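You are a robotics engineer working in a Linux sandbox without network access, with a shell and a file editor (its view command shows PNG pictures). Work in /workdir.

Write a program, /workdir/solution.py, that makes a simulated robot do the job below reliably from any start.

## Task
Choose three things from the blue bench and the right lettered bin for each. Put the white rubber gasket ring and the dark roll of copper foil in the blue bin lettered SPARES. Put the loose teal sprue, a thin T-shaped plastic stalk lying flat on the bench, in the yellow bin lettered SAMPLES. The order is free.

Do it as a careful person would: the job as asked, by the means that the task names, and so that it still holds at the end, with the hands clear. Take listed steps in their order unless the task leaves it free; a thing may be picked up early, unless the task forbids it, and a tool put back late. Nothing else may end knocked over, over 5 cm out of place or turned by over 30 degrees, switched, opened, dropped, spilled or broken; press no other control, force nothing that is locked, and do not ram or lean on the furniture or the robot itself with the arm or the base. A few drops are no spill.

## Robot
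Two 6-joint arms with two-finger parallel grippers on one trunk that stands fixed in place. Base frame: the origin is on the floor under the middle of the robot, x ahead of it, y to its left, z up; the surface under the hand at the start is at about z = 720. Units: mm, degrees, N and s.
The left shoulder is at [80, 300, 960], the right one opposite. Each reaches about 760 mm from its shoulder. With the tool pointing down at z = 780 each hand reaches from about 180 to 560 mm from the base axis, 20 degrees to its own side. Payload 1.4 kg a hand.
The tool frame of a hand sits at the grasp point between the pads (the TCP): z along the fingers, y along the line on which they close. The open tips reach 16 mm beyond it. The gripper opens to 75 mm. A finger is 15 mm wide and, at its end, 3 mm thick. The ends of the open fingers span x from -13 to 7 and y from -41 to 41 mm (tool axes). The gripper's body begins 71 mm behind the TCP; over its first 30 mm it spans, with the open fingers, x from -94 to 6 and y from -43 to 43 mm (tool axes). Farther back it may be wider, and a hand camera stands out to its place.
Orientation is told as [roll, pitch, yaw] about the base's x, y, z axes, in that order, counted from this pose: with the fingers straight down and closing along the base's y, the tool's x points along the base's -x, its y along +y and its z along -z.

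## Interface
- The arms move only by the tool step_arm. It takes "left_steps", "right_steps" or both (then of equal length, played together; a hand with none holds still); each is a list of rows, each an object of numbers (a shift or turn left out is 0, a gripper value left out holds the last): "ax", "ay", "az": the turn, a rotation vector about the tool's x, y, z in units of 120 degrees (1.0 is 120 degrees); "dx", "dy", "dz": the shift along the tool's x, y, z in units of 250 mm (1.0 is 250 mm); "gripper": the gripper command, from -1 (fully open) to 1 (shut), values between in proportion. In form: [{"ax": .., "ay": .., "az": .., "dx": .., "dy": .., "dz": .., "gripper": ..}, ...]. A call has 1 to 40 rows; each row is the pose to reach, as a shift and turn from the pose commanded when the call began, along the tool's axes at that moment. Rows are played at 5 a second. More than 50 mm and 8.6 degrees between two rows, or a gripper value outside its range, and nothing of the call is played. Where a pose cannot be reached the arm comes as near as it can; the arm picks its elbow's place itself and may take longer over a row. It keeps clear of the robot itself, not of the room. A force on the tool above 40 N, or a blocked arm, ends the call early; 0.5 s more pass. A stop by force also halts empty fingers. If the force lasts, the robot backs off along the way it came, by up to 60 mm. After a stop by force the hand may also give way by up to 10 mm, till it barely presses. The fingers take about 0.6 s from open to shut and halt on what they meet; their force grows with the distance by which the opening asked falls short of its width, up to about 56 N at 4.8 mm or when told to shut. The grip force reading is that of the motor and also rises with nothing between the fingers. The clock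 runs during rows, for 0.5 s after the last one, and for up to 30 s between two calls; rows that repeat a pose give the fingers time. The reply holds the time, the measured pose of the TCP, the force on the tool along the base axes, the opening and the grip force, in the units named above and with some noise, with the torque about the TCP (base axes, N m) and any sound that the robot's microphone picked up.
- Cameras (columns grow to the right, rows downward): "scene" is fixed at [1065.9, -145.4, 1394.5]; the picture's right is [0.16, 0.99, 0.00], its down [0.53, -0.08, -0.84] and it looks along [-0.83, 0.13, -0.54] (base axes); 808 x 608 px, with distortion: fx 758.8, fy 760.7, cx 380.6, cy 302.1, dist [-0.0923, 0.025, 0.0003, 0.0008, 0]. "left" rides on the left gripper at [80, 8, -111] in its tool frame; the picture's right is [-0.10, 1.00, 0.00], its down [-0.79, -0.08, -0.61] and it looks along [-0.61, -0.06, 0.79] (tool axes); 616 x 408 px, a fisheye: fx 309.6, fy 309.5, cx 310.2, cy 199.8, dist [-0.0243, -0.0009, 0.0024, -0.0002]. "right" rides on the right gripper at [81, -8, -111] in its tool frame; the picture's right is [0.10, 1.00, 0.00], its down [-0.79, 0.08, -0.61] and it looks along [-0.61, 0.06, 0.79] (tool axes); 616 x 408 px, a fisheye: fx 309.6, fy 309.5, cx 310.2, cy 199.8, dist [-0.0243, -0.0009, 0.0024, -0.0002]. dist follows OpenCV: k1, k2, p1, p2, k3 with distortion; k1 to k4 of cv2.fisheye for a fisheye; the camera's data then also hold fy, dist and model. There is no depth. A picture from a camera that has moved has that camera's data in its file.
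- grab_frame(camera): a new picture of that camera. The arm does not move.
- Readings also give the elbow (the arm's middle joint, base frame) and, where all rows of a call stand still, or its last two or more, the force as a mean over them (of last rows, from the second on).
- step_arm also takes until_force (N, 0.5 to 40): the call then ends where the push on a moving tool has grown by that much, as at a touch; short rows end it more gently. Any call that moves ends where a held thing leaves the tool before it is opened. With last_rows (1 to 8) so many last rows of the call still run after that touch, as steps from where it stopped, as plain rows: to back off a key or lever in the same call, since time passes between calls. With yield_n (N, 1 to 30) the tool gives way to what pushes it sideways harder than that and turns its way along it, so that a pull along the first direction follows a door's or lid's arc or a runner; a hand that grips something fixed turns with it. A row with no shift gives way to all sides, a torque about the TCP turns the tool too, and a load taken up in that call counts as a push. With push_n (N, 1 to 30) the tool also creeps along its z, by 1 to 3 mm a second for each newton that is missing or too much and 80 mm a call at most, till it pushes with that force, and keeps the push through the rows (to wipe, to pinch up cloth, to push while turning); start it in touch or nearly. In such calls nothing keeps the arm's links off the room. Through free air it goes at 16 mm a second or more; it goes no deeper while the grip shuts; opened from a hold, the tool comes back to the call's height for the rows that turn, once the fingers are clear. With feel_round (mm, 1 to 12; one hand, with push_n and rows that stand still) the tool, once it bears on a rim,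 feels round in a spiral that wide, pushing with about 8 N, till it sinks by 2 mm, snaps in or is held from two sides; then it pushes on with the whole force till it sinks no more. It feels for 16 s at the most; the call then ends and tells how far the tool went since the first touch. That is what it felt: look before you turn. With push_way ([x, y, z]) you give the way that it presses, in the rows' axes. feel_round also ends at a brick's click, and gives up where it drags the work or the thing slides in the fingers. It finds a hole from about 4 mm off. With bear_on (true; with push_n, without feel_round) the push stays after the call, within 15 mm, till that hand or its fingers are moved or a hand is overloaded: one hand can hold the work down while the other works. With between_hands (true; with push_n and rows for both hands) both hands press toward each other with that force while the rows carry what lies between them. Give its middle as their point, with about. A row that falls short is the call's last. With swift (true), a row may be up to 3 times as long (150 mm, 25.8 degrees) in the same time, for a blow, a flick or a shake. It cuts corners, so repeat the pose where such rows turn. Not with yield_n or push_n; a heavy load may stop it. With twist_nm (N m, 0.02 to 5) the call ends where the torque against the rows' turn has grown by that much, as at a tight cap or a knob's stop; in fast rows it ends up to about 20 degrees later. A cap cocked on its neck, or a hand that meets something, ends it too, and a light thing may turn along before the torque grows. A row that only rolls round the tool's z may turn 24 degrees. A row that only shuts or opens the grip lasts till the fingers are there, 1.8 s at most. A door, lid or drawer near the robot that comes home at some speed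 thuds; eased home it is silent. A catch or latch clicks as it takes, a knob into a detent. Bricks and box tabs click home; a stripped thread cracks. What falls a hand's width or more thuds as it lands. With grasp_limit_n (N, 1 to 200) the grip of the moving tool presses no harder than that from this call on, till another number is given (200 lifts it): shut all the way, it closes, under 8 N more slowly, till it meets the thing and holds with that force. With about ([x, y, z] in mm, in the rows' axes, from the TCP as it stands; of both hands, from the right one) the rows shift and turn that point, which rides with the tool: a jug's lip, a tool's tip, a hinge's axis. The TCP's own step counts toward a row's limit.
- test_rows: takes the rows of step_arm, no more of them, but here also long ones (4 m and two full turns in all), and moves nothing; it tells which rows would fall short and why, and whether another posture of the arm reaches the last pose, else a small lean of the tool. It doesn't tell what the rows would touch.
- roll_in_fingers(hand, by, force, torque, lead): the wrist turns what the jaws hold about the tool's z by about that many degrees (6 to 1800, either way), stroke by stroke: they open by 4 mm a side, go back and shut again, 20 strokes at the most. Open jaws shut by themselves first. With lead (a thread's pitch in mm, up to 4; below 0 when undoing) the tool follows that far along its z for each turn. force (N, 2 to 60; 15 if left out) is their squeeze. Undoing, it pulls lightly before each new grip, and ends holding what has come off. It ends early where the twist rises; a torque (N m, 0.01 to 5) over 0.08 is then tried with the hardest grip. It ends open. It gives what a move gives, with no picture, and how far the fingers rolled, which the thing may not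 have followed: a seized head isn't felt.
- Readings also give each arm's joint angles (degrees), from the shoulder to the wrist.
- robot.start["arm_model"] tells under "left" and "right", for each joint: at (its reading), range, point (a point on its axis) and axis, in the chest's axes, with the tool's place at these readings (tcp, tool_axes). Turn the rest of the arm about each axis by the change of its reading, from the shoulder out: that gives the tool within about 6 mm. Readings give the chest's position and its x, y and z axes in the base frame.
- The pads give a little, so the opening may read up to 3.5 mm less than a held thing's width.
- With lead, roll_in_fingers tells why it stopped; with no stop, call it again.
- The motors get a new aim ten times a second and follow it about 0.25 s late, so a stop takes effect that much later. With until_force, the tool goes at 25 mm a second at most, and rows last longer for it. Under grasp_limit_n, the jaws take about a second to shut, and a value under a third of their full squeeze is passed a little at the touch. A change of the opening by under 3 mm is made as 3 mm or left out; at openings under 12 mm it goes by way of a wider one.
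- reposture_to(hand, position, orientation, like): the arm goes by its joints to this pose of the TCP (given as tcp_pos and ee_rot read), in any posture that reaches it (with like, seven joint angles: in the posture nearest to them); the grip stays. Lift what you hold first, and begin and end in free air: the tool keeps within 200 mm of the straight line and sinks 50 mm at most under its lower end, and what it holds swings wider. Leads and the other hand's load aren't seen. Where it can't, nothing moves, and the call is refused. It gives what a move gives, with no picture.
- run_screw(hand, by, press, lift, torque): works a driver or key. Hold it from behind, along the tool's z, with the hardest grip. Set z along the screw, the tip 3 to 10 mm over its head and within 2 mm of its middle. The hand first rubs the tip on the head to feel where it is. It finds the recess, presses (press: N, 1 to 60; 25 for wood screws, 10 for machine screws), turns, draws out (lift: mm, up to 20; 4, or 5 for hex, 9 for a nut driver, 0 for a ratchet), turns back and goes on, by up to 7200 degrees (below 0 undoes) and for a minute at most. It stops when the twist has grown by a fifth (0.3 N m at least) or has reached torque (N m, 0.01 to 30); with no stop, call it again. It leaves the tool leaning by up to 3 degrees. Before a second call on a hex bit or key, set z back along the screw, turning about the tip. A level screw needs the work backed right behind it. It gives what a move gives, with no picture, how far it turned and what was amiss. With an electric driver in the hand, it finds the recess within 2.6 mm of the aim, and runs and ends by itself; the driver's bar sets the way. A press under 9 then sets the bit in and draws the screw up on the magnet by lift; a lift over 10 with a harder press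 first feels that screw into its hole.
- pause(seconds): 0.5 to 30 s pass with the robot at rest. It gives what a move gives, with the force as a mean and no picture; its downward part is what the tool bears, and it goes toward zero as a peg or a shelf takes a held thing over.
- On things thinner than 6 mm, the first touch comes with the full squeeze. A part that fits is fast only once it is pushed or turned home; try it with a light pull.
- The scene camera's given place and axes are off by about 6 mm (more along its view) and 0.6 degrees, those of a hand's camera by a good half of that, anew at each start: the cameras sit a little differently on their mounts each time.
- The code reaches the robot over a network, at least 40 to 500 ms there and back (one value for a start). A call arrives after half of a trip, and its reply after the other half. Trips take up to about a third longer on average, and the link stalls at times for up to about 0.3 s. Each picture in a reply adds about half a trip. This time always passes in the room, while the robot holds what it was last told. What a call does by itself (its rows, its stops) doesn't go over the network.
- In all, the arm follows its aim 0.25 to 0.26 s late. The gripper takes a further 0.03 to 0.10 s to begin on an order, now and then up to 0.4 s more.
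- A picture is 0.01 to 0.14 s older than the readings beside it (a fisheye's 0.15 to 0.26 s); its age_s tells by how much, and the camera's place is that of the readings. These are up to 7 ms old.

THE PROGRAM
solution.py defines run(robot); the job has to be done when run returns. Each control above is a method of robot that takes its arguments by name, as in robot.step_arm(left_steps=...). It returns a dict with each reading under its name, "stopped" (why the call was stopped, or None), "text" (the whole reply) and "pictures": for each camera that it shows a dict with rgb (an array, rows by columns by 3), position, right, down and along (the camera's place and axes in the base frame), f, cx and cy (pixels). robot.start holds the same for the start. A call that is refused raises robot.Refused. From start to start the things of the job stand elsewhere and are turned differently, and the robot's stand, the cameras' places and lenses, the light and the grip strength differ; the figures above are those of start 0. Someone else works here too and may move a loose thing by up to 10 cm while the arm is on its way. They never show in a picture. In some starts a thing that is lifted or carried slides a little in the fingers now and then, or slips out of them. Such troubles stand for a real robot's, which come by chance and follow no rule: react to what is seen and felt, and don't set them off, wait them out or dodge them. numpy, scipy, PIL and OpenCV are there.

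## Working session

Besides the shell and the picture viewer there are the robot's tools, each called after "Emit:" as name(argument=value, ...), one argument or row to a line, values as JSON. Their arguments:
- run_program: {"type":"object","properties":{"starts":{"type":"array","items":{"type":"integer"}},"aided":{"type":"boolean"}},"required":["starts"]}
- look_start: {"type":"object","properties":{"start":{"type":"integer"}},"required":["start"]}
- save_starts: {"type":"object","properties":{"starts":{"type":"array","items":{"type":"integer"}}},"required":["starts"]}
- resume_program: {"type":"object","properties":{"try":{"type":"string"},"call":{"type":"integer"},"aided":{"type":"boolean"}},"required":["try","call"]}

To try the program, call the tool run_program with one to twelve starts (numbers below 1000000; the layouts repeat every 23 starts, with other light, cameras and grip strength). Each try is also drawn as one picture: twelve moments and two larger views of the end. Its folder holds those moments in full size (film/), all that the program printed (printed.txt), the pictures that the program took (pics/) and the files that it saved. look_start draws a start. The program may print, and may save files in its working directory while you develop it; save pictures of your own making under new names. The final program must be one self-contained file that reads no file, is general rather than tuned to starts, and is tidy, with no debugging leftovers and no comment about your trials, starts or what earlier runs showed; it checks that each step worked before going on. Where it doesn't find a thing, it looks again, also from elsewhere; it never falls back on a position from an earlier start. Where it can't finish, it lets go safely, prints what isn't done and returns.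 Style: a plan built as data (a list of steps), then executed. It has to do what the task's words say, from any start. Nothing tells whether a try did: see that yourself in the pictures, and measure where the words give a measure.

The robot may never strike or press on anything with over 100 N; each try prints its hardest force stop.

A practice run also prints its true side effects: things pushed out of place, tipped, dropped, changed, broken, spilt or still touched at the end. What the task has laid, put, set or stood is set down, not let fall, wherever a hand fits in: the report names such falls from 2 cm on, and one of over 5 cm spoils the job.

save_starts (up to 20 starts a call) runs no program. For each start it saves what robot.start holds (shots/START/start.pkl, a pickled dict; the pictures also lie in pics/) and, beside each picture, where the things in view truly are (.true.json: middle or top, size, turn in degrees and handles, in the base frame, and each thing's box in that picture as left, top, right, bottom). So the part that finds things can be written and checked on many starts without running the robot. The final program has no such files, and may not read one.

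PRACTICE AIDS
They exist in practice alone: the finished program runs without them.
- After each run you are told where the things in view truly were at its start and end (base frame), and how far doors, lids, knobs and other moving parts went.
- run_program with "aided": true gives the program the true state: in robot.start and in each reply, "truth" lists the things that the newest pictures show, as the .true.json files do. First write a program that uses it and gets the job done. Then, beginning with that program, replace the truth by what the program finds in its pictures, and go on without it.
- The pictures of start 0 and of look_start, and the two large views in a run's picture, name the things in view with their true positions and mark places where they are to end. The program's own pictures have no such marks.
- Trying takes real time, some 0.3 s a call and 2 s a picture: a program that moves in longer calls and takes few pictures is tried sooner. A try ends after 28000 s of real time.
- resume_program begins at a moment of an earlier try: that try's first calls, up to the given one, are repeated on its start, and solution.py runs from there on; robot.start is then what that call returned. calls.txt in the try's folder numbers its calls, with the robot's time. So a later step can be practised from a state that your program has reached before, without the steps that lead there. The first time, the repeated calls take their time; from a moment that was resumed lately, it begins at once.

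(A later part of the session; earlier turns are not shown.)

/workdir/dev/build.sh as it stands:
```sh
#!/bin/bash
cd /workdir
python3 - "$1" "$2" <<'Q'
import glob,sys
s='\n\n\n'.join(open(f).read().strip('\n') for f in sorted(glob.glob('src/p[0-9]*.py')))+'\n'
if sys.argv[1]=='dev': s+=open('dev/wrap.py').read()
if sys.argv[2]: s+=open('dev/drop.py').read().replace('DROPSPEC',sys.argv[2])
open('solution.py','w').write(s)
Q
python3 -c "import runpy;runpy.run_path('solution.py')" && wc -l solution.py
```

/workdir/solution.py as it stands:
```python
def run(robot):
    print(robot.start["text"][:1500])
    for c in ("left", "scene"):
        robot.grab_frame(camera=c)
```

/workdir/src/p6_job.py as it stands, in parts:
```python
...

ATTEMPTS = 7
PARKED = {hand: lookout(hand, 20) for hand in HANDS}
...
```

View /workdir/view/a.png

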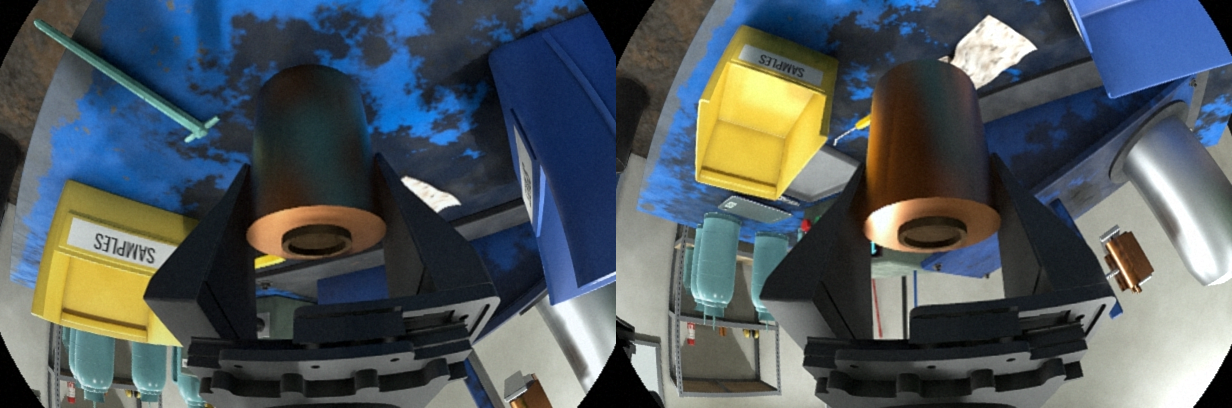

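```bash
cd /workdir && sed -i 's/^ATTEMPTS = 7$/ATTEMPTS = 10/' src/p6_job.py && dev/build.sh && cat src/p1_geom.py src/p2_view.py
```

```text
1489 solution.py
# ---------------------------------------------------------------- geometry

X, Y, Z = np.eye(3)


def frame(position=(0, 0, 0), turn=(0, 0, 0)):
    """4 x 4 poses from positions and rotation vectors, one or many."""
    position, turn = np.broadcast_arrays(np.asarray(position, float), np.asarray(turn, float))
    pose = np.zeros(position.shape[:-1] + (4, 4))
    matrices = Rotation.from_rotvec(turn.reshape(-1, 3).copy()).as_matrix()
    pose[..., :3, :3] = matrices.reshape(position.shape + (3,))
    pose[..., :3, 3], pose[..., 3, 3] = position, 1
    return pose


def turn_of(matrix):
    return Rotation.from_matrix(matrix[..., :3, :3]).as_rotvec()


def nudged(pose, shift=(0, 0, 0), turn=(0, 0, 0)):
    """The pose shifted along, and turned on the spot about, the base's axes."""
    result = frame(0 * np.asarray(shift), turn) @ pose
    result[..., :3, 3] = pose[..., :3, 3] + shift
    return result


def difference(pose, origin):
    """The shift and turn that nudge origin to pose, as six numbers."""
    return np.r_[pose[:3, 3] - origin[:3, 3], turn_of(pose[:3, :3] @ origin[:3, :3].T)]


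def transform(pose, points):
    return points @ np.swapaxes(pose[..., :3, :3], -1, -2) + pose[..., None, :3, 3]


def unit(vectors):
    return vectors / np.linalg.norm(vectors, axis=-1, keepdims=True)


def ramp(value, zero, one):
    return np.clip((value - zero) / (one - zero), 0, 1)


def corners(low, high):
    return np.array(list(itertools.product(*zip(low, high))), float)


def circle(radius, z, count=32):
    angles = np.linspace(0, 2 * np.pi, count, endpoint=False)
    return np.c_[radius * np.cos(angles), radius * np.sin(angles), np.full(count, z)]


def prism_distance(aside, above):
    """One signed distance from those in two directions at right angles."""
    return np.hypot(np.maximum(aside, 0), np.maximum(above, 0)) + np.minimum(np.maximum(aside, above), 0)


def box_distance(u, v, half_u, half_v):
    return prism_distance(np.abs(u) - half_u, np.abs(v) - half_v)


# ---------------------------------------------------------------- the robot's build

ARM_BASE = {"left": np.array([60.0, 300, 960]), "right": np.array([60.0, -300, 960])}
LINKS = [((0, 0, 0), Z), ((20, 0, 0), Y), ((0, 0, 264), Y), ((245, 0, 60), Y),
         ((0, 0, -74), X), ((0, 0, 0), Z)]
DOWN = frame(turn=np.pi * Y)
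TOOL = frame((-44, 0, -166.3)) @ DOWN
CAMERA = np.array([80.0, 0, -111])  # in the tool frame, roughly
UPPER_ARM, FOREARM, FOREARM_BEND = 264.0, np.hypot(245, 60), np.arctan2(60, 245)
BEAM = [corners((-70, y, 810), (150, y + 70, 865)) for y in range(-420, 420, 70)]  # it bears the arms


def arm_frames(hand, joints):
    """The frames of the six joints, then that of the tool."""
    frames = [frame(ARM_BASE[hand])]
    for (offset, axis), angle in zip(LINKS, np.transpose(joints)):
        frames.append(frames[-1] @ frame(offset, np.multiply.outer(angle, axis)))
    return frames[1:] + [frames[-1] @ TOOL]


def arm_joints(hand, pose):
    """The joint angles for tool poses, and whether the arm gets there with some to spare."""
    x, y, z, position = (pose[..., :3, k] for k in range(4))
    wrist = position + 166.3 * -z - 44 * x - ARM_BASE[hand]
    radius, swing = np.hypot(wrist[..., 0], wrist[..., 1]), np.arctan2(wrist[..., 1], wrist[..., 0])
    out = np.stack([np.cos(swing), np.sin(swing), 0 * swing], -1)
    pitch = np.arctan2(-(z * out).sum(-1), -z[..., 2])
    ahead, above = radius - 20 + 74 * np.sin(pitch), wrist[..., 2] + 74 * np.cos(pitch)
    span = np.clip(np.hypot(ahead, above), 50, UPPER_ARM + FOREARM - 0.01)
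    at_shoulder = np.arccos((UPPER_ARM**2 + span**2 - FOREARM**2) / (2 * UPPER_ARM * span))
    at_elbow = np.arccos((UPPER_ARM**2 + FOREARM**2 - span**2) / (2 * UPPER_ARM * FOREARM))
    shoulder = np.pi / 2 - np.arctan2(above, ahead) - at_shoulder
    elbow = np.pi / 2 + FOREARM_BEND - at_elbow
    bend = pitch - shoulder - elbow
    forward = np.cos(pitch)[..., None] * out - np.sin(pitch)[..., None] * Z
    sway = np.arcsin((z * np.cross(Z, out)).sum(-1))
    roll = np.arctan2(-(y * forward).sum(-1), -(x * forward).sum(-1))
    fits = ((span < 506) & (radius > 190) & (np.abs(swing) < np.radians(135))
            & (np.abs(bend + np.pi / 2) < np.radians(82)) & (np.abs(roll) < np.radians(108)))
    return np.stack([swing, shoulder, elbow, bend, sway, roll], -1), fits


def hand_parts(gap):
    """The gripper as convex parts in the tool frame, each given by its eight corners."""
    parts = [corners((-94, -43, -101), (6, 43, -62))]
    for side in (-1, 1):
        pad = side * gap / 2
        levels = [corners((back, pad, z), (7, pad + side * thick, z))[::2]
                  for back, thick, z in ((-10, 3, 16), (-24, 8, -15), (-52, 24, -50))]
        parts += [np.r_[levels[0], levels[1]], np.r_[levels[1], levels[2]],
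                  corners((-94, pad, -66), (7, pad + side * 24, -48))]
    return parts


def edges_of(part):
    return [(part[i], part[j]) for i, j in itertools.combinations(range(8), 2) if i ^ j in (1, 2, 4)]


def points_along(edges):
    points = np.concatenate([np.linspace(a, b, 2 + int(np.linalg.norm(np.subtract(a, b)) / 13)) for a, b in edges])
    return points[np.unique(np.round(points / 3), axis=0, return_index=True)[1]]


@functools.lru_cache
def hand_points(gap):
    """Points along the edges of the gripper, its camera and the camera's stalk."""
    camera = np.array([(x, y, z) for y in (-20, 20) for x, z in ((73, -121), (87, -104), (90, -137), (105, -119))])
    edges = [edge for part in hand_parts(gap) + [camera] for edge in edges_of(part)]
    return points_along(edges + [((-15, y, -118), (76, y, -118)) for y in (-9, 9)])


WRIST_MOTOR = points_along(edges_of(corners((-88, -20, -190), (-30, 20, -137))))


def body_points(hand, poses, gap):
    """Points on the hand and the wrist in the base frame, for one or many tool poses."""
    unrolled = poses @ frame((-44, 0, 0), arm_joints(hand, poses)[0][..., 5:] * Z)
    return np.concatenate([transform(poses, hand_points(gap)), transform(unrolled, WRIST_MOTOR)], -2)


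def read_pose(reading, hand):
    turn = Rotation.from_euler("xyz", reading[f"{hand}_ee_rot"], degrees=True).as_rotvec()
    return frame(reading[f"{hand}_tcp_pos"], turn) @ DOWN


# ---------------------------------------------------------------- pictures

class Grid:
    """A level raster over the space that the arms can work in."""

    def __init__(self, step, low=(-150, -850), high=(800, 900)):
        self.step, self.low = step, np.array(low, float)
        self.x, self.y = np.meshgrid(*(np.arange(a, b, step, dtype=np.float32) for a, b in zip(low, high)))

    def at(self, z):
        return np.dstack([self.x, self.y, np.zeros_like(self.x) + np.float32(z)])

    def point(self, column, row):
        return self.low + self.step * np.array([column, row])


Sight = namedtuple("Sight", "camera tool read")  # a camera, and the poses of its tool and itself as read
PATTERN_GRID = Grid(1.5)
PATCH = 13  # half the width of a matched patch, in cells


def colour_maps(rgb):
    """How much each pixel looks like each material, and its brightness on a log scale."""
    red, green, blue = cv2.split(cv2.GaussianBlur(rgb.astype(np.float32), (0, 0), 0.7))
    pale = np.minimum(np.minimum(red, green), blue)
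    depth = (blue - red) / (blue + 10)
    hue = (green - red) / np.maximum(blue - red, 5) - 0.2 * depth
    painted = (depth > 0.6) & (blue > 90) & (blue < 250) & (hue > 0.255) & (hue < 0.42)
    bench_hue = float(np.median(hue[painted])) if painted.sum() > 500 else 0.315
    warmth = green / (red + 5)
    copper = ramp((red - blue) / (red + 15), 0.15, 0.35) * ramp(warmth, 0.92, 0.82) * ramp(red, 40, 75)
    glare = ramp(red, 160, 200) * ramp(red / (blue + 1), 0.68, 0.76)
    return {
        "paint": (blue - red) / (blue + red + 20),
        "blue": ramp(bench_hue - hue, 0.02, 0.06) * ramp(depth, 0.22, 0.36) * ramp(blue, 22, 42),
        "yellow": (ramp((green - blue) / (green + 15), 0.1, 0.3) * ramp(warmth, 0.6, 0.7)
                   * ramp(warmth, 1.2, 1.08) * ramp(green, 40, 65)),
        "copper": np.maximum(copper, 0.8 * glare),
        "brown": ramp((red - blue) / (red + blue + 12), 0.04, 0.18) * ramp(green / (red + 1), 0.92, 0.82),
        "teal": (ramp((green - red) / (green + 20), 0.02, 0.09) * ramp(blue / (green + 1), 1.4, 1.2)
                 * ramp(blue / (green + 1), 0.5, 0.65) * ramp(green, 55, 100)),
        "white": ramp(pale, 60, 110) * ramp(pale / (np.maximum(red, blue) + 1), 0.45, 0.62),
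        "log pale": np.log(pale + 20),
        "log red and blue": np.log(np.dstack([red, blue]) + 20),
    }


class View:
    """A picture, the pose of its camera as read, and the best estimate of the true pose."""

    def __init__(self, camera, picture, reading):
        self.camera, self.rgb = camera, picture["rgb"]
        self.focal = float(picture["f"]), float(picture["fy"])
        self.centre = float(picture["cx"]), float(picture["cy"])
        self.lens = [float(k) for k in picture["dist"]]
        self.fisheye = picture["model"] == "fisheye"
        axes = np.array([picture["right"], picture["down"], picture["along"]], float).T
        self.pose = self.read = frame(picture["position"], turn_of(axes))
        self.tool = read_pose(reading, camera) if camera in HANDS else None
        self.free = np.zeros(self.rgb.shape[:2], np.uint8)
        self.free[3:-3, 3:-3] = 1
        if self.fisheye:
            rows, columns = np.indices(self.free.shape)
            self.free[np.hypot(columns - self.centre[0], rows - self.centre[1]) > self.focal[0]] = 0
        for hand in HANDS:
            self.cover_arm(hand, reading)
        for part in BEAM:
            self.cover(part)
        self.maps = colour_maps(self.rgb * self.white_balance(reading))
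        self.flat = self.usable = self.spots = None
        self.matched = False

    @property
    def sight(self):
        return Sight(self.camera, self.tool, self.read)

    def white_balance(self, reading):
        """The gains that make the grey grippers look grey."""
        body = np.any([self.outline(transform(read_pose(reading, hand), corners((-80, -30, -95), (-5, 30, -62))))
                       for hand in HANDS if self.camera in (hand, "scene")], 0)
        grey = np.median(self.rgb[body], axis=0) + 1 if body.sum() > 500 else np.ones(3)
        gains = grey[1] / grey * [0.99, 1, 0.97]
        return gains if np.abs(np.log(gains)).max() < 0.55 else 1

    def cover(self, part):
        """Take a convex part of the robot out of the free part of the picture."""
        if (part.mean(0) - self.pose[:3, 3]) @ self.pose[:3, 2] > 60:
            self.free[self.outline(part)] = 0

    def cover_arm(self, hand, reading):
        tool = read_pose(reading, hand)
        for part in hand_parts(reading[f"{hand}_gripper_width"]):
            self.free[self.outline(transform(tool, part), 8)] = 0
        joints = [pose[:3, 3] for pose in arm_frames(hand, arm_joints(hand, tool)[0])[1:5]]
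        if hand != self.camera:
            joints.append(transform(tool, np.array([[-44.0, 0, -110]]))[0])
        for a, b in zip(joints, joints[1:3] if hand == self.camera else joints[1:]):
            for middle in np.linspace(a, b, 6):
                self.cover(middle + corners((-36,) * 3, (36,) * 3))

    def project(self, points):
        points = np.asarray(points, np.float32)
        local = (points - self.pose[:3, 3].astype(np.float32)) @ self.pose[:3, :3].astype(np.float32)
        x, y, z, k = local[..., 0], local[..., 1], local[..., 2], self.lens
        if self.fisheye:
            radius = np.hypot(x, y) + 1e-6
            angle = np.arctan2(radius, z)
            square = np.minimum(angle * angle, 2)
            scale = angle * (1 + square * (k[0] + square * (k[1] + square * (k[2] + square * k[3])))) / radius
            x, y = x * scale, y * scale
        else:
            x, y = x / np.maximum(z, 1), y / np.maximum(z, 1)
            square = np.minimum(x * x + y * y, 1.5)
            scale = 1 + square * (k[0] + square * (k[1] + square * k[4]))
            x, y = (x * scale + 2 * k[2] * x * y + k[3] * (square + 2 * x * x),
                    y * scale + 2 * k[3] * x * y + k[2] * (square + 2 * y * y))
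        return np.stack([x * self.focal[0] + self.centre[0], y * self.focal[1] + self.centre[1]], -1)

    @staticmethod
    def sample(image, pixels):
        values = cv2.remap(image, pixels.reshape(-1, *pixels.shape[-2:]), None, cv2.INTER_LINEAR)
        return values.reshape(pixels.shape[:-1] + image.shape[2:])

    def outline(self, points, grow=0):
        """The pixels that the convex hull of the points covers."""
        share = np.linspace(0, 1, 7)[:, None, None, None]
        pixels = self.project((points[:, None] * share + points * (1 - share)).reshape(-1, 3))
        hull = cv2.convexHull(np.clip(pixels, -3000, 3000).astype(np.int32))
        mask = cv2.fillConvexPoly(np.zeros(self.free.shape, np.uint8), hull, 1)
        return cv2.polylines(mask, [hull], True, 1, 2 * grow + 1) > 0

    def pixel_size(self, points):
        """How much of a level surface one pixel covers at these points."""
        rays = points - self.pose[:3, 3]
        return (rays * rays).sum(-1) / np.maximum(-rays[..., 2], 1) / self.focal[0]

    def flatten(self, things):
        """Redraw the bare bench as seen from straight above, and choose patches worth matching."""
        bare = self.free.copy()
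        for thing in things:
            bare[self.outline(transform(thing.seat, thing.hull), 3)] = 0
        points = PATTERN_GRID.at(BENCH)
        pixels = self.project(points)
        paint = self.sample(self.maps["paint"], pixels)
        shade = self.sample(self.maps["log red and blue"], pixels)[..., 1]
        self.flat = np.dstack([paint, 0.35 * (shade - cv2.blur(shade, (35, 35)))])
        window = (2 * PATCH + 1,) * 2
        sharp = (self.sample(bare, pixels) > 0) & (self.pixel_size(points) < 4.5)
        self.usable = cv2.erode(sharp.astype(np.uint8), np.ones(window, np.uint8), borderValue=0) > 0
        detail = cv2.cornerMinEigenVal(cv2.GaussianBlur(paint, (0, 0), 1.5), 2 * PATCH - 5)
        detail *= self.usable & (cv2.blur(np.float32(paint > 0.3), window) > 0.08)
        cell = 14
        rows, columns = np.array(detail.shape) // cell
        cells = detail[:rows * cell, :columns * cell].reshape(rows, cell, columns, cell).swapaxes(1, 2)
        self.spots = [np.array([i, j]) * cell + divmod(cells[i, j].argmax(), cell)
                      for i, j in np.argwhere(cells.max((2, 3)) > 1e-5)]


# ---------------------------------------------------------------- where the cameras truly are

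Link = namedtuple("Link", "first second first_rays second_rays spread")
Fix = namedtuple("Fix", "sight pose")  # a sight and the true pose of its camera


def match(first, second, distance):
    """The rays, in each camera's axes, along which two views show the same bench spots."""
    pairs, reach = [], int(distance / PATTERN_GRID.step)
    for row, column in first.spots:
        top, left = max(row - reach, PATCH), max(column - reach, PATCH)
        area = second.flat[top - PATCH:row + reach + PATCH + 1, left - PATCH:column + reach + PATCH + 1]
        usable = second.usable[top:top + area.shape[0] - 2 * PATCH, left:left + area.shape[1] - 2 * PATCH]
        if usable.mean() < 0.15:
            continue
        patch = first.flat[row - PATCH:row + PATCH + 1, column - PATCH:column + PATCH + 1]
        scores = cv2.matchTemplate(area, patch, cv2.TM_CCOEFF_NORMED)
        i, j = np.unravel_index(np.argmax(scores * usable), scores.shape)
        peak = scores[max(i - 1, 0):i + 2, max(j - 1, 0):j + 2]
        if peak.shape != (3, 3) or not usable[i, j] or peak[1, 1] < max(0.72, peak.max()):
            continue
        twist = (peak[0, 2] + peak[2, 0] - peak[0, 0] - peak[2, 2]) / 4
        bend = [[2 * peak[1, 1] - peak[1, 0] - peak[1, 2], twist],
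                [twist, 2 * peak[1, 1] - peak[0, 1] - peak[2, 1]]]
        if np.linalg.eigvalsh(bend)[0] > 0.004:
            dx, dy = np.linalg.solve(bend, [(peak[1, 2] - peak[1, 0]) / 2, (peak[2, 1] - peak[0, 1]) / 2])
            pairs.append(np.r_[PATTERN_GRID.point(column, row), BENCH,
                               PATTERN_GRID.point(left + j + dx, top + i + dy), BENCH])
    here, there = np.hsplit(np.reshape(pairs, (-1, 6)), 2)
    return Link(first, second, transform(np.linalg.inv(first.pose), here),
                transform(np.linalg.inv(second.pose), there),
                0.4 + 0.3 * np.hypot(first.pixel_size(here), second.pixel_size(there)))


def on_bench(pose, rays):
    rays = rays @ pose[:3, :3].T
    return pose[:3, 3] + rays * (BENCH - pose[2, 3]) / np.minimum(rays[:, 2:], -1e-3)


def error_covariance(sights):
    """How the pose errors of cameras go together.

    A hand camera's error comes from its mount and from its arm's joints. A joint's error
    is mostly constant; smaller parts of it change with the posture.
    """
    steady, slow, quick = np.radians([[0.6, 0.6, 1.0, 2.2, 1.7, 2.2], [0.1, 0.15, 0.25, 0.3, 0.2, 0.15],
                                      [0.1, 0.1, 0.1, 0.3, 0.2, 0.2]]) ** 2
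    levers = []
    for camera, tool, pose in sights:
        if camera not in HANDS:
            levers.append((None, None, np.diag([3, 3, 4, 0.006, 0.006, 0.006])))
            continue
        joints = arm_joints(camera, tool)[0]
        columns = []
        for joint, (_, axis) in zip(arm_frames(camera, joints), LINKS):
            axis = joint[:3, :3] @ axis
            columns.append(np.r_[np.cross(axis, pose[:3, 3] - joint[:3, 3]), axis])
        mount = np.kron(np.eye(2), pose[:3, :3]) * [1.5, 1.5, 3, 0.004, 0.004, 0.004]
        levers.append((joints, np.transpose(columns), mount))
    covariance = np.diag(np.tile([0.4, 0.4, 0.4, 0.001, 0.001, 0.001], len(sights)) ** 2)
    for (i, first), (j, second) in itertools.product(enumerate(levers), repeat=2):
        if sights[i].camera == sights[j].camera:
            block = covariance[6 * i:6 * i + 6, 6 * j:6 * j + 6]
            block += first[2] @ second[2].T
            if sights[i].camera in HANDS:
                apart = np.linalg.norm(first[0] - second[0])
                share = steady + slow * np.exp(-(apart / 0.8) ** 2) + quick * np.exp(-apart / 0.3)
                block += first[1] * share @ second[1].T
    return covariance


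def expected_errors(sights, fixes):
    """Mean and covariance of the pose errors of sights, given earlier fixes."""
    fixes = [fix for fix in fixes if fix.sight.camera in {sight.camera for sight in sights}]
    fixes = fixes[:6] + fixes[6:][-18:]
    covariance = error_covariance(sights + [fix.sight for fix in fixes])
    count = 6 * len(sights)
    gain = np.linalg.solve(covariance[count:, count:], covariance[count:, :count]).T
    errors = np.ravel([difference(fix.pose, fix.sight.read) for fix in fixes])
    return gain @ errors, covariance[:count, :count] - gain @ covariance[count:, :count]


def adjust(views, links, mean, covariance):
    """Move the views until linked rays meet on the bench. Returns how many of the pairs agree."""
    whiten = np.linalg.inv(np.linalg.cholesky(covariance))
    steps = np.tile([1e-2, 1e-2, 1e-2, 1e-5, 1e-5, 1e-5], len(views))

    def poses(errors):
        return {view: nudged(view.read, error[:3], error[3:]) for view, error in zip(views, errors.reshape(-1, 6))}

    def misses(errors):
        moved = poses(errors)
        return np.concatenate([(on_bench(moved.get(link.first, link.first.pose), link.first_rays)
                                - on_bench(moved.get(link.second, link.second.pose), link.second_rays))[:, :2]
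                               / link.spread[:, None] for link in links])

    errors = np.concatenate([difference(view.pose, view.read) for view in views])
    for tolerance in (6, 3, 2, 1.3, 1, 1):
        miss = misses(errors)
        weight = 0.5 / (1 + (miss * miss).sum(1, keepdims=True) / tolerance**2)
        slopes = [((misses(errors + step) - miss) * weight).ravel() / step.max() for step in np.diag(steps)]
        errors = errors - np.linalg.lstsq(np.r_[np.transpose(slopes), whiten],
                                          np.r_[(miss * weight).ravel(), whiten @ (errors - mean)], rcond=None)[0]
    for view, pose in poses(errors).items():
        view.pose = pose
    return int((np.linalg.norm(misses(errors), axis=1) < 1.5).sum())


def aim_roughly(view, links):
    """Turn a view the way that most of its matches vote for."""
    rays = unit(np.concatenate([link.first_rays for link in links]))
    wanted = np.concatenate([on_bench(link.second.pose, link.second_rays) for link in links]) - view.pose[:3, 3]
    tolerance, wanted = 0.008 + 5 / np.linalg.norm(wanted, axis=1), unit(wanted)
    most, start = 5, view.pose[:3, :3]
    for pair in np.random.default_rng(0).integers(len(rays), size=(400, 2)) if len(rays) > most else ():
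        left, _, right = np.linalg.svd(wanted[pair].T @ rays[pair] + 0.0005 * start)
        votes = (np.linalg.norm(rays @ (left @ right).T - wanted, axis=1) < tolerance).sum()
        if votes > most and np.trace(left @ right @ start.T) > 1 + 2 * np.cos(0.2):
            most, view.pose = votes, frame(view.pose[:3, 3], turn_of(left @ right))


def register(view, references, fixes, things):
    """Find a hand view's true pose from the bench pattern; failing that, take the expected one."""
    mean, covariance = expected_errors([view.sight], fixes)
    expected = nudged(view.read, mean[:3], mean[3:])
    calibrated = any(fix.sight.camera == view.camera for fix in fixes)
    if not calibrated:
        covariance += np.diag([8, 8, 5, 0.01, 0.01, 0.01]) ** 2
    for rough_reach in (0, 30) if calibrated else (60,):
        view.pose = expected
        view.flatten(things)
        references = sorted(references, key=lambda other: -sum(other.usable[tuple(s)] for s in view.spots))[:5]
        if rough_reach:
            links = [match(view, other, rough_reach) for other in references]
            aim_roughly(view, links)
            adjust([view], links, mean, covariance)
            view.flatten(things)
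        links = [match(view, other, 12) for other in references]
        agreeing = adjust([view], links, mean, covariance)
        surprise = difference(view.pose, view.read) - mean
        credible = not calibrated or surprise @ np.linalg.solve(covariance, surprise) < 150
        view.matched = credible and agreeing >= max(12, 0.35 * sum(len(link.spread) for link in links))
        if view.matched:
            return
    view.pose = expected


def register_together(views):
    """Settle all views at once, so that no single camera's error decides where the bench is."""
    links = [match(first, second, 9) for first, second in itertools.combinations(views[::-1], 2)]
    if links:
        adjust(views, links, *expected_errors([view.sight for view in views], []))


def mount_shift(views):
    """Where a camera truly sits on its hand, against the readings, from views of the shut fingers."""
    height = np.r_[14.5, 14.5, np.linspace(12, -40, 14)]
    width = np.r_[0.4, 0.8, np.interp(-height[2:], [-12, 12, 40], [2.1, 6.1, 18.7])]
    outward = np.array([[0, 0, 1.0]] * 2 + [[0, 1.0, 0.3]] * 14)
    edge = np.c_[np.full(16, 7), width, height]
    edge, outward = np.r_[edge, edge * [1, -1, 1]], np.r_[outward, outward * [1, -1, 1]]
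    axes = views[0].tool[:3, :3].T @ views[0].read[:3, :3]
    shifts = np.array(list(itertools.product(np.arange(-7, 7.1, 0.35), repeat=2))) @ axes[:, :2].T
    contrast = 0
    for view in views:
        shade = view.maps["log red and blue"]
        mount = np.linalg.inv(view.read) @ view.tool
        inner, outer = (view.sample(shade, view.project(transform(view.pose @ mount, edge + side - shifts[:, None])))
                        for side in (-0.7 * outward, 0.7 * outward))
        contrast = contrast + np.tanh(np.linalg.norm(inner - outer, axis=-1) / 0.4).mean(1) / len(views)
    return shifts[np.argmax(contrast - 0.001 * (shifts * shifts).sum(1))]
```

```bash
cd /workdir && sed -n '1,167p;243,322p' src/p3_things.py
```

```text
# ---------------------------------------------------------------- the things

Grip = namedtuple("Grip", "pose cost")  # the tool's pose in the thing's frame
Jaws = namedtuple("Jaws", "open shut force least most")  # the gaps to ask for, and those that mean a hold


class Thing:
    """Something on the bench. Its seat is its frame, with the origin under its middle."""

    round = False         # whether its yaw is of no account
    colour = edge = None  # the maps that show its surface and the step at its outline
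    step = 0.3            # a clear step in the edge map
    levels = ()           # heights at which it fills its outline
    hull = None           # points whose convex hull holds it
    plain = 0.45          # the score from which it counts as seen
    strides = (3, 1.6, 0.8, 0.5)  # the steps by which it is fitted

    def __init__(self, name):
        self.name, self.seat = name, None

    @property
    def top(self):
        return float(self.seat[2, 3] + self.hull[:, 2].max())

    def shift_from(self, seat):
        """How far any part of it is from where it would be in that seat."""
        points = np.zeros((1, 3)) if self.round else self.hull
        return np.linalg.norm(transform(self.seat, points) - transform(seat, points), axis=1).max()

    def could_be_at(self, seat):
        return True

    def postures(self):
        """The shapes in which it may be found after it was lost from sight."""
        return [self]

    def local(self, points):
        """The x and y of points in this thing's frame."""
        (cos, _, _, x), (sin, _, _, y) = self.seat[:2].tolist()
        x, y = points[..., 0] - x, points[..., 1] - y
        return x * cos + y * sin, y * cos - x * sin

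    def outline(self, u, v):
        """Signed distance to its outline as seen from above."""
        raise NotImplementedError

    def probes(self, eye, blur):
        """Points on it, and twice as many just off it, for a camera at eye in its frame."""
        raise NotImplementedError

    def contrast(self, shades):
        """The step in the edge map between the three sets of probes."""
        return np.maximum(shades[:, 0] - shades[:, 1:].max(1), 0)

    def distance(self, points):
        return prism_distance(self.outline(*self.local(points)), points[..., 2] - self.top)

    def hides(self, points, eye):
        """Whether it stands between the points and the eye."""
        rise = np.clip((self.top - points[..., 2:]) / (eye[2] - points[..., 2:]), 0, 1)
        inside = np.array([self.outline(*self.local(points + (eye - points) * (rise * share))) < 0
                           for share in np.linspace(0, 1, 7)])
        return inside.any(0) & ~inside.all(0)


def silhouette(hull, eye):
    """The edges that bound the convex hull of some points as seen from an eye, all the same way round."""
    rays = unit(hull - eye)
    bounding = (np.cross(rays[:, None], rays) @ rays.T).max(-1) < 1e-9
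    return [(hull[i], hull[j]) for i, j in np.argwhere(bounding) if i != j]


def probes_beside(edges, eye, blur):
    """Points just inside and just outside the edges of a silhouette."""
    points, outwards = [], []
    for a, b in edges:
        count = max(int(np.linalg.norm(a - b) / 14), 1)
        points += list(np.linspace(a, b, count + 2)[1:-1])
        outwards += [unit(np.cross(a - eye, b - eye)) * (1.5 + blur)] * count
    points = np.array(points)
    return points - outwards, points + outwards, points + outwards


class Bin(Thing):
    """An open bin. Its front, at -x, is cut down and bears the label."""

    step, levels, plain, strides = 0.6, (10, 62, 115), 0.35, (6, 3, 1.6, 0.8, 0.5)
    hull = np.r_[corners((-111, -70, 0), (111, 70, 0))[::2], corners((-117, -74.5, 125), (117, 74.5, 125))[::2]]

    def __init__(self, name, colour):
        super().__init__(name)
        self.colour = self.edge = colour

    def could_be_at(self, seat):
        """Its ends look much alike, so a bin that seems to have turned right round has not."""
        return self.seat is None or self.seat[:3, 0] @ seat[:3, 0] > 0

    def outline(self, u, v):
        return box_distance(u, v, 117.5, 75)

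    def distance(self, points):
        (u, v), z = self.local(points), points[..., 2] - BENCH
        flare = 0.04 * np.clip(z, 0, 125)
        walls = np.minimum(box_distance(u, np.abs(v) - 71, 117.5, 4), box_distance(u - 111 - flare / 5, v, 6, 75))
        return np.minimum(prism_distance(walls, z - 125), prism_distance(box_distance(u + 112, v, 4, 75), z - 74))

    def holds(self, points):
        return self.outline(*self.local(points)) < -3

    def probes(self, eye, blur):
        cut_down = np.array([0.97, 0.8, 0.56])
        edges = [(a * cut_down, b * cut_down) if a[0] == b[0] == -117 else (a, b)
                 for a, b in silhouette(self.hull, eye)]
        if eye[0] < -160:
            edges += [np.array([(-114, -side * 48, z), (-114, side * 48, z)]) for side, z in ((1, 31), (-1, 55))]
        return probes_beside(edges, eye, blur)


def leaning(lean, tilt=0):
    """The tool's pose with the fingers leant from straight down toward +x and +y, by angles in degrees."""
    return frame(turn=np.radians(tilt) * X) @ frame(turn=np.radians(-lean) * Y) @ DOWN


def flat_grips(contacts, outward_cost=0.0):
    """Grips with the fingertips on the floor, at contacts given as (x, y, heading of the hand, cost)."""
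    grips = []
    for (x, y, heading, cost), lean, tilt in itertools.product(contacts, (-20, -10, 0, 10, 20, 30), (-12, 0, 12)):
        pose = frame((x, y, 0), heading * Z) @ leaning(lean, tilt) @ frame((2, 0, -13))
        pose[2, 3] -= transform(pose, corners((-8, -4, 16), (4, 4, 16)))[:, 2].min()
        grips.append(Grip(pose, cost + abs(lean) * 0.3 + abs(tilt) * 0.6 + max(lean - 10, 0) * outward_cost))
    return grips


class Ring(Thing):
    """It is taken by its wall and only just pinched, as fingertips that sink into the rubber stick in it."""

    colour, edge, levels, hull = "white", "log pale", (4,), np.r_[circle(33, 0, 16), circle(33, 7, 16)]
    round, flat, jaws = True, True, Jaws(26, 3.5, UNLIMITED, 3, 12)
    grips = flat_grips([(0, 29, 0, 0), (0, -29, 0, 0)], 0.7)

    def outline(self, u, v):
        return np.abs(np.hypot(u, v) - 29) - 3.5

    def distance(self, points):
        return prism_distance(np.hypot(*self.local(points)) - 33, points[..., 2] - self.top)

    def probes(self, eye, blur):
        return circle(29, 4), circle(24.5 - blur, 4), circle(33.5 + blur, 4)


class Sprue(Thing):
    colour, edge, step, levels = "teal", "log pale", 0.25, (3.5,)
    hull = np.array([(x, y, z) for z in (0, 7) for x, y in
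                     [(-65, 0), (-40, 0), (-15, 0), (10, 0), (35, 0), (62, -17), (65, 0), (62, 17)]], float)
    flat, jaws = True, Jaws(26, 0, 25, 1.5, 12)
    grips = flat_grips([(x, 0, heading, cost) for x, cost in ((14, 0), (32, 3), (-4, 4)) for heading in (0, np.pi)])

    def outline(self, u, v):
        return np.minimum(box_distance(u, v, 64.5, 3.5), box_distance(u - 60, v, 2.5, 16.5))

    def probes(self, eye, blur):
        along = np.linspace(-60, 52, 20)
        points = np.r_[np.c_[along, np.zeros(20)], [(60, y) for y in (-14, -11.5, -9, 9, 11.5, 14)]]
        aside = np.r_[np.outer(4.2 + along / 70 + blur, (0, 1)), [(3 + blur, 0)] * 6]
        return tuple(np.c_[points + side * aside, np.full(26, 3.5)] for side in (0, -1, 1))



def sighting_at(thing, views, seat, blockers):
    scores, seen = rate(thing, views, seat, frame()[None], blockers)
    return Sighting(scores[0], seen, seat)


def refine(thing, views, seat, blockers):
    """The best fit of the thing near a seat."""
    steps = range(-2, 3)
    offsets = np.array(list(itertools.product(steps, steps, [0], [0], [0], [0] if thing.round else steps)))
    for stride in thing.strides:
        trials = offsets * stride * [1, 1, 0, 0, 0, 1 / 70]
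        scores = rate(thing, views, seat, frame(*np.hsplit(trials, 2)), blockers, max(stride - 1, 0))[0]
        seat = seat @ frame(*np.split(np.average(trials, 0, np.exp((scores - scores.max()) / 0.012)), 2))
    return sighting_at(thing, views, seat, blockers)


def likely_spots(thing, views, blockers, allowed):
    """Spots at which the thing's colour fills its outline and stops there."""
    found = seen = 0
    for view in views:
        points = np.array([SEARCH_GRID.at(BENCH + level) for level in thing.levels])
        clear = np.float32(visible(view, points, blockers))
        colour = view.sample(view.maps[thing.colour], view.project(points))
        found = found + np.where(clear > 0, colour, 1).min(0) * clear.mean(0)
        seen = seen + clear.mean(0)
    evidence = found / (seen + 0.2)
    reach = int((np.linalg.norm(thing.hull[:, :2], axis=1).max() + 20) / SEARCH_GRID.step)
    x, y = np.meshgrid(*[np.arange(-reach, reach + 1) * SEARCH_GRID.step] * 2)
    best, best_yaw = np.zeros_like(evidence), np.zeros_like(evidence)
    for yaw in [0.0] if thing.round else np.radians(np.arange(0, 360, 6)):
        distance = thing.outline(x * np.cos(yaw) + y * np.sin(yaw), y * np.cos(yaw) - x * np.sin(yaw))
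        inside, around = distance < 0, (distance > 3) & (distance < 14)
        scores = cv2.filter2D(evidence, -1, np.float32(inside / inside.sum() - around / around.sum()))
        best_yaw[scores > best], best = yaw, np.maximum(best, scores)
    best *= allowed
    peaks = np.argwhere((best > 0.08) & (best == cv2.dilate(best, np.ones((9, 9), np.uint8))))
    peaks = sorted(peaks, key=lambda peak: -best[tuple(peak)])[:6]
    spots = [np.r_[SEARCH_GRID.point(column, row), best_yaw[row, column]] for row, column in peaks]
    return spots + [spot + np.pi * Z for spot in spots[:3] if not thing.round]


def merit(sighting):
    """The score of a sighting where the thing was expected, less if little of it is in view."""
    return sighting.score * min(1, sighting.seen + 0.35)


def merit_unexpected(sighting):
    """The score of a sighting in a new place, less if no second view bears it out."""
    return merit(sighting) * (0.65 + 0.35 * ramp(sighting.seen, 1.0, 1.6))


def search(thing, views, blockers, bins, allowed):
    """The best sighting of a thing on the bench or in one of the bins."""
    sightings = [UNSEEN]
    for spot in likely_spots(thing, views, blockers, allowed):
        floor = BIN_FLOOR if any(container.holds(spot) for container in bins) else BENCH
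        seat = frame(np.r_[spot[:2], floor], spot[2] * Z)
        if thing.could_be_at(seat):
            sightings.append(refine(thing, views, seat, blockers))
    return max(sightings, key=merit_unexpected)


def paint_share(views):
    """For each cell of the search grid, the share of the views that show blue paint there."""
    found = seen = 0
    for view in views:
        pixels = view.project(SEARCH_GRID.at(BENCH))
        clear = view.sample(view.free, pixels) > 0
        found, seen = found + clear * (view.sample(view.maps["paint"], pixels) > 0.22), seen + clear
    return np.float32(found / np.maximum(seen, 1))


def bench_area(paint):
    """The cells of the search grid that lie on or next to the bench, within the arms' reach."""
    painted = np.uint8(cv2.blur(paint, (15, 15)) > 0.7 * paint.max())
    hull = cv2.convexHull(cv2.findNonZero(cv2.morphologyEx(painted, cv2.MORPH_OPEN, np.ones((9, 9), np.uint8))))
    area = cv2.dilate(cv2.fillConvexPoly(np.zeros(paint.shape, np.uint8), hull, 1), np.ones((21, 21), np.uint8))
    points = SEARCH_GRID.at(BENCH)[..., :2]
    return (area > 0) & (np.min([np.linalg.norm(points - base[:2], axis=-1) for base in ARM_BASE.values()], 0) < 700)
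```

```bash
cd /workdir && dev/build.sh && md5sum solution.py && grep -n "^ATTEMPTS" solution.py && grep -c "development wrapper" solution.py; cp solution.py dev/final.py
```

```text
1489 solution.py
9aac863b75983ea5252f762b6e6be535  solution.py
1126:ATTEMPTS = 10
0
```

Emit:
run_program(
  starts=[2030,2031,2032,2033,2034,2035,2036,2037],
)

```text
start 2030: the program ran to its end; ended at 315 s after 144 calls; force stops 0; side effects: none; picture: runs/031_start2030/film.png
truly, at the start (base frame, mm): gasket ring middle [355.0, 365.0, 723.0]; spares bin middle [465.0, 187.0, 782.0], turned 110.0 degrees; roll of copper foil middle [450.0, 20.0, 762.0], turned -169.0 degrees; plastic sprue middle [339.0, -67.0, 723.0], turned -90.0 degrees; sample bin middle [420.0, -368.0, 782.0], turned -20.0 degrees; gasket pick middle [607.0, -252.0, 728.0], turned -86.0 degrees; gasket tray middle [665.0, -480.0, 731.0], turned -90.0 degrees; white rag middle [595.0, -38.0, 724.0], its own corners [[608.0, 44.0, 728.0], [652.0, -101.0, 722.0], [568.0, -110.0, 724.0], [533.0, 12.0, 723.0]], 91% lying open; power switch of the foil press middle [784.0, -395.0, 785.0], turned to 90.0 degrees (shut 0.0, open 90.0); heat switch of the foil press middle [784.0, -465.0, 785.0], turned to 90.0 degrees (shut 0.0, open 90.0)
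truly, at the end (base frame, mm): gasket ring middle [422.0, 177.0, 727.0]; spares bin middle [465.0, 187.0, 782.0], turned 110.0 degrees; roll of copper foil middle [511.0, 189.0, 766.0], turned 65.0 degrees; plastic sprue middle [414.0, -376.0, 727.0], turned -20.0 degrees; sample bin middle [420.0, -368.0, 782.0], turned -20.0 degrees
truly, parts that move: power switch of the foil press turns from 0 (shut) to 90 (open) degrees: 90 at the start, 90 to 90 on the way, 90 at the end; heat switch of the foil press turns from 0 (shut) to 90 (open) degrees: 90 at the start, 90 to 90 on the way, 90 at the end; heated die of the foil press slides from 0 (shut) to 56 (open) mm: -0 at the start, -0 to -0 on the way, -0 at the end; dwell switch of the foil press turns from 0 (shut) to 90 (open) degrees: 0 at the start, 0 to 0 on the way, 0 at the end; stamp button of the foil press slides from 0 (shut) to 6 (open) mm: -0 at the start, -0 to -0 on the way, -0 at the end
Trying again, as the roll of copper foil is not where it was
Trying again, as the left hand was stopped in row 8 (left hand): the held thing left the tool; the commanded pose is now the measured one

start 2031: the program ran to its end; ended at 243 s after 119 calls; force stops 0; side effects: none; picture: runs/031_start2031/film.png
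truly, at the start (base frame, mm): gasket ring middle [355.0, 365.0, 723.0]; spares bin middle [502.0, 238.0, 782.0], turned 168.0 degrees; roll of copper foil middle [467.0, -77.0, 762.0], turned 174.0 degrees; plastic sprue middle [339.0, -67.0, 723.0], turned -90.0 degrees; sample bin middle [400.0, -231.0, 782.0], turned -77.0 degrees; gasket pick middle [607.0, -252.0, 728.0], turned -86.0 degrees; gasket tray middle [665.0, -480.0, 731.0], turned -90.0 degrees; white rag middle [595.0, -38.0, 724.0], its own corners [[608.0, 44.0, 728.0], [652.0, -101.0, 722.0], [568.0, -110.0, 724.0], [533.0, 12.0, 723.0]], 91% lying open; power switch of the foil press middle [784.0, -395.0, 785.0], turned to 90.0 degrees (shut 0.0, open 90.0); heat switch of the foil press middle [784.0, -465.0, 785.0], turned to 90.0 degrees (shut 0.0, open 90.0)
truly, at the end (base frame, mm): gasket ring middle [506.0, 183.0, 727.0]; spares bin middle [502.0, 238.0, 782.0], turned 168.0 degrees; roll of copper foil middle [525.0, 270.0, 766.0], turned -112.0 degrees; plastic sprue middle [385.0, -234.0, 727.0], turned -77.0 degrees; sample bin middle [400.0, -231.0, 782.0], turned -77.0 degrees; gasket pick middle [607.0, -252.0, 728.0], turned -86.0 degrees
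truly, parts that move: power switch of the foil press turns from 0 (shut) to 90 (open) degrees: 90 at the start, 90 to 90 on the way, 90 at the end; heat switch of the foil press turns from 0 (shut) to 90 (open) degrees: 90 at the start, 90 to 90 on the way, 90 at the end; dwell switch of the foil press turns from 0 (shut) to 90 (open) degrees: 0 at the start, 0 to 0 on the way, 0 at the end; heated die of the foil press slides from 0 (shut) to 56 (open) mm: -0 at the start, -0 to -0 on the way, -0 at the end; stamp button of the foil press slides from 0 (shut) to 6 (open) mm: -0 at the start, -0 to -0 on the way, -0 at the end

start 2032: the program ran to its end; ended at 235 s after 113 calls; force stops 0; side effects: none; picture: runs/031_start2032/film.png
truly, at the start (base frame, mm): gasket ring middle [405.0, 365.0, 723.0]; spares bin middle [487.0, 194.0, 782.0], turned 94.0 degrees; roll of copper foil middle [534.0, 8.0, 762.0], turned 100.0 degrees; plastic sprue middle [389.0, -67.0, 723.0], turned -90.0 degrees; sample bin middle [483.0, -215.0, 782.0], turned -84.0 degrees; gasket pick middle [657.0, -252.0, 728.0], turned -86.0 degrees; white rag middle [645.0, -38.0, 724.0], its own corners [[658.0, 44.0, 728.0], [702.0, -101.0, 722.0], [618.0, -110.0, 724.0], [583.0, 12.0, 723.0]], 91% lying open; gasket tray middle [715.0, -480.0, 731.0], turned -90.0 degrees
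truly, at the end (base frame, mm): gasket ring middle [440.0, 172.0, 727.0]; spares bin middle [487.0, 194.0, 782.0], turned 94.0 degrees; roll of copper foil middle [525.0, 182.0, 766.0], turned 29.0 degrees; plastic sprue middle [470.0, -217.0, 727.0], turned -85.0 degrees; sample bin middle [483.0, -215.0, 782.0], turned -84.0 degrees
truly, parts that move: dwell switch of the foil press turns from 0 (shut) to 90 (open) degrees: 0 at the start, 0 to 0 on the way, 0 at the end; power switch of the foil press turns from 0 (shut) to 90 (open) degrees: 90 at the start, 90 to 90 on the way, 90 at the end; heat switch of the foil press turns from 0 (shut) to 90 (open) degrees: 90 at the start, 90 to 90 on the way, 90 at the end; heated die of the foil press slides from 0 (shut) to 56 (open) mm: -0 at the start, -0 to -0 on the way, -0 at the end

start 2033: the program ran to its end; ended at 276 s after 131 calls; force stops 0; side effects: none; picture: runs/031_start2033/film.png
truly, at the start (base frame, mm): gasket ring middle [355.0, 365.0, 723.0]; spares bin middle [555.0, 224.0, 782.0], turned 160.0 degrees; roll of copper foil middle [457.0, 19.0, 762.0], turned 52.0 degrees; plastic sprue middle [339.0, -67.0, 723.0], turned -90.0 degrees; sample bin middle [405.0, -236.0, 782.0], turned 64.0 degrees; gasket pick middle [607.0, -252.0, 728.0], turned -86.0 degrees; gasket tray middle [665.0, -480.0, 731.0], turned -90.0 degrees; white rag middle [595.0, -38.0, 724.0], its own corners [[608.0, 44.0, 728.0], [652.0, -101.0, 722.0], [568.0, -110.0, 724.0], [533.0, 12.0, 723.0]], 91% lying open; heat switch of the foil press middle [784.0, -465.0, 785.0], turned to 90.0 degrees (shut 0.0, open 90.0)
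truly, at the end (base frame, mm): gasket ring middle [552.0, 173.0, 727.0]; spares bin middle [554.0, 224.0, 782.0], turned 160.0 degrees; roll of copper foil middle [576.0, 256.0, 766.0], turned -30.0 degrees; plastic sprue middle [387.0, -238.0, 727.0], turned -116.0 degrees; sample bin middle [405.0, -236.0, 782.0], turned 64.0 degrees; gasket pick middle [607.0, -252.0, 728.0], turned -86.0 degrees
truly, parts that move: heat switch of the foil press turns from 0 (shut) to 90 (open) degrees: 90 at the start, 90 to 90 on the way, 90 at the end; dwell switch of the foil press turns from 0 (shut) to 90 (open) degrees: 0 at the start, 0 to 0 on the way, 0 at the end; heated die of the foil press slides from 0 (shut) to 56 (open) mm: -0 at the start, -0 to -0 on the way, -0 at the end; stamp button of the foil press slides from 0 (shut) to 6 (open) mm: -0 at the start, -0 to -0 on the way, -0 at the end; power switch of the foil press turns from 0 (shut) to 90 (open) degrees: 90 at the start, 90 to 90 on the way, 90 at the end
Trying again, as the roll of copper foil moved
Trying again, as the roll of copper foil is not where it was

start 2034: the program ran to its end; ended at 270 s after 111 calls; force stops 0; side effects: none; picture: runs/031_start2034/film.png
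truly, at the start (base frame, mm): gasket ring middle [405.0, 365.0, 723.0]; spares bin middle [464.0, 162.0, 782.0], turned -83.0 degrees; roll of copper foil middle [432.0, 6.0, 762.0], turned 79.0 degrees; plastic sprue middle [389.0, -67.0, 723.0], turned -90.0 degrees; sample bin middle [459.0, -232.0, 782.0], turned 90.0 degrees; gasket pick middle [657.0, -252.0, 728.0], turned -86.0 degrees; white rag middle [645.0, -38.0, 724.0], its own corners [[658.0, 44.0, 728.0], [702.0, -101.0, 722.0], [618.0, -110.0, 724.0], [583.0, 12.0, 723.0]], 91% lying open; gasket tray middle [715.0, -480.0, 731.0], turned -90.0 degrees
truly, at the end (base frame, mm): gasket ring middle [409.0, 136.0, 727.0]; spares bin middle [464.0, 162.0, 782.0], turned -83.0 degrees; roll of copper foil middle [499.0, 157.0, 766.0], turned 54.0 degrees; plastic sprue middle [446.0, -243.0, 727.0], turned -90.0 degrees; sample bin middle [459.0, -232.0, 782.0], turned 90.0 degrees
truly, parts that move: power switch of the foil press turns from 0 (shut) to 90 (open) degrees: 90 at the start, 90 to 90 on the way, 90 at the end; heat switch of the foil press turns from 0 (shut) to 90 (open) degrees: 90 at the start, 90 to 90 on the way, 90 at the end; dwell switch of the foil press turns from 0 (shut) to 90 (open) degrees: 0 at the start, 0 to 0 on the way, 0 at the end; heated die of the foil press slides from 0 (shut) to 56 (open) mm: -0 at the start, -0 to -0 on the way, -0 at the end

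start 2035: the program ran to its end; ended at 248 s after 117 calls; force stops 0; side effects: none; picture: runs/031_start2035/film.png
truly, at the start (base frame, mm): gasket ring middle [405.0, 315.0, 723.0]; spares bin middle [476.0, 103.0, 782.0], turned 96.0 degrees; roll of copper foil middle [537.0, -38.0, 762.0], turned 161.0 degrees; plastic sprue middle [389.0, -117.0, 723.0], turned -90.0 degrees; sample bin middle [497.0, -358.0, 782.0], turned -20.0 degrees; gasket pick middle [657.0, -302.0, 728.0], turned -86.0 degrees; white rag middle [645.0, -88.0, 724.0], its own corners [[658.0, -6.0, 728.0], [702.0, -151.0, 722.0], [618.0, -160.0, 724.0], [583.0, -38.0, 723.0]], 91% lying open; gasket tray middle [715.0, -530.0, 731.0], turned -90.0 degrees
truly, at the end (base frame, mm): gasket ring middle [433.0, 81.0, 727.0]; spares bin middle [476.0, 102.0, 782.0], turned 96.0 degrees; roll of copper foil middle [525.0, 91.0, 766.0], turned 168.0 degrees; plastic sprue middle [492.0, -371.0, 727.0], turned -20.0 degrees; sample bin middle [497.0, -358.0, 782.0], turned -20.0 degrees
truly, parts that move: power switch of the foil press turns from 0 (shut) to 90 (open) degrees: 90 at the start, 90 to 90 on the way, 90 at the end; heat switch of the foil press turns from 0 (shut) to 90 (open) degrees: 90 at the start, 90 to 90 on the way, 90 at the end; heated die of the foil press slides from 0 (shut) to 56 (open) mm: -0 at the start, -0 to -0 on the way, -0 at the end; dwell switch of the foil press turns from 0 (shut) to 90 (open) degrees: 0 at the start, 0 to 0 on the way, 0 at the end

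start 2036: the program ran to its end; ended at 263 s after 113 calls; force stops 0; side effects: none; picture: runs/031_start2036/film.png
truly, at the start (base frame, mm): gasket ring middle [455.0, 415.0, 723.0]; spares bin middle [500.0, 245.0, 782.0], turned 72.0 degrees; roll of copper foil middle [563.0, -16.0, 762.0], turned 93.0 degrees; plastic sprue middle [439.0, -17.0, 723.0], turned -90.0 degrees; sample bin middle [467.0, -261.0, 782.0], turned -172.0 degrees; gasket pick middle [707.0, -202.0, 728.0], turned -86.0 degrees; gasket tray middle [765.0, -430.0, 731.0], turned -90.0 degrees
truly, at the end (base frame, mm): gasket ring middle [453.0, 243.0, 727.0]; spares bin middle [500.0, 245.0, 782.0], turned 72.0 degrees; roll of copper foil middle [546.0, 241.0, 766.0], turned -180.0 degrees; plastic sprue middle [463.0, -247.0, 727.0], turned -173.0 degrees; sample bin middle [467.0, -261.0, 782.0], turned -172.0 degrees
truly, parts that move: heated die of the foil press slides from 0 (shut) to 56 (open) mm: -0 at the start, -0 to -0 on the way, -0 at the end; power switch of the foil press turns from 0 (shut) to 90 (open) degrees: 90 at the start, 90 to 90 on the way, 90 at the end; heat switch of the foil press turns from 0 (shut) to 90 (open) degrees: 90 at the start, 90 to 90 on the way, 90 at the end

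start 2037: the program ran to its end; ended at 240 s after 114 calls; force stops 0; side effects: none; picture: runs/031_start2037/film.png
truly, at the start (base frame, mm): gasket ring middle [405.0, 315.0, 723.0]; spares bin middle [526.0, 181.0, 782.0], turned -174.0 degrees; roll of copper foil middle [506.0, -95.0, 762.0], turned 19.0 degrees; plastic sprue middle [389.0, -117.0, 723.0], turned -90.0 degrees; sample bin middle [478.0, -277.0, 782.0], turned -79.0 degrees; gasket pick middle [657.0, -302.0, 728.0], turned -86.0 degrees; white rag middle [645.0, -88.0, 724.0], its own corners [[658.0, -6.0, 728.0], [702.0, -151.0, 722.0], [618.0, -160.0, 724.0], [583.0, -38.0, 723.0]], 91% lying open; gasket tray middle [715.0, -530.0, 731.0], turned -90.0 degrees
truly, at the end (base frame, mm): gasket ring middle [503.0, 235.0, 727.0]; spares bin middle [526.0, 181.0, 782.0], turned -174.0 degrees; roll of copper foil middle [559.0, 163.0, 766.0], turned 70.0 degrees; plastic sprue middle [467.0, -279.0, 727.0], turned -79.0 degrees; sample bin middle [478.0, -277.0, 782.0], turned -79.0 degrees
truly, parts that move: power switch of the foil press turns from 0 (shut) to 90 (open) degrees: 90 at the start, 90 to 90 on the way, 90 at the end; heat switch of the foil press turns from 0 (shut) to 90 (open) degrees: 90 at the start, 90 to 90 on the way, 90 at the end; heated die of the foil press slides from 0 (shut) to 56 (open) mm: -0 at the start, -0 to -0 on the way, -0 at the end
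```

```bash
cd /workdir; md5sum solution.py
```

```text
9aac863b75983ea5252f762b6e6be535  solution.py
```

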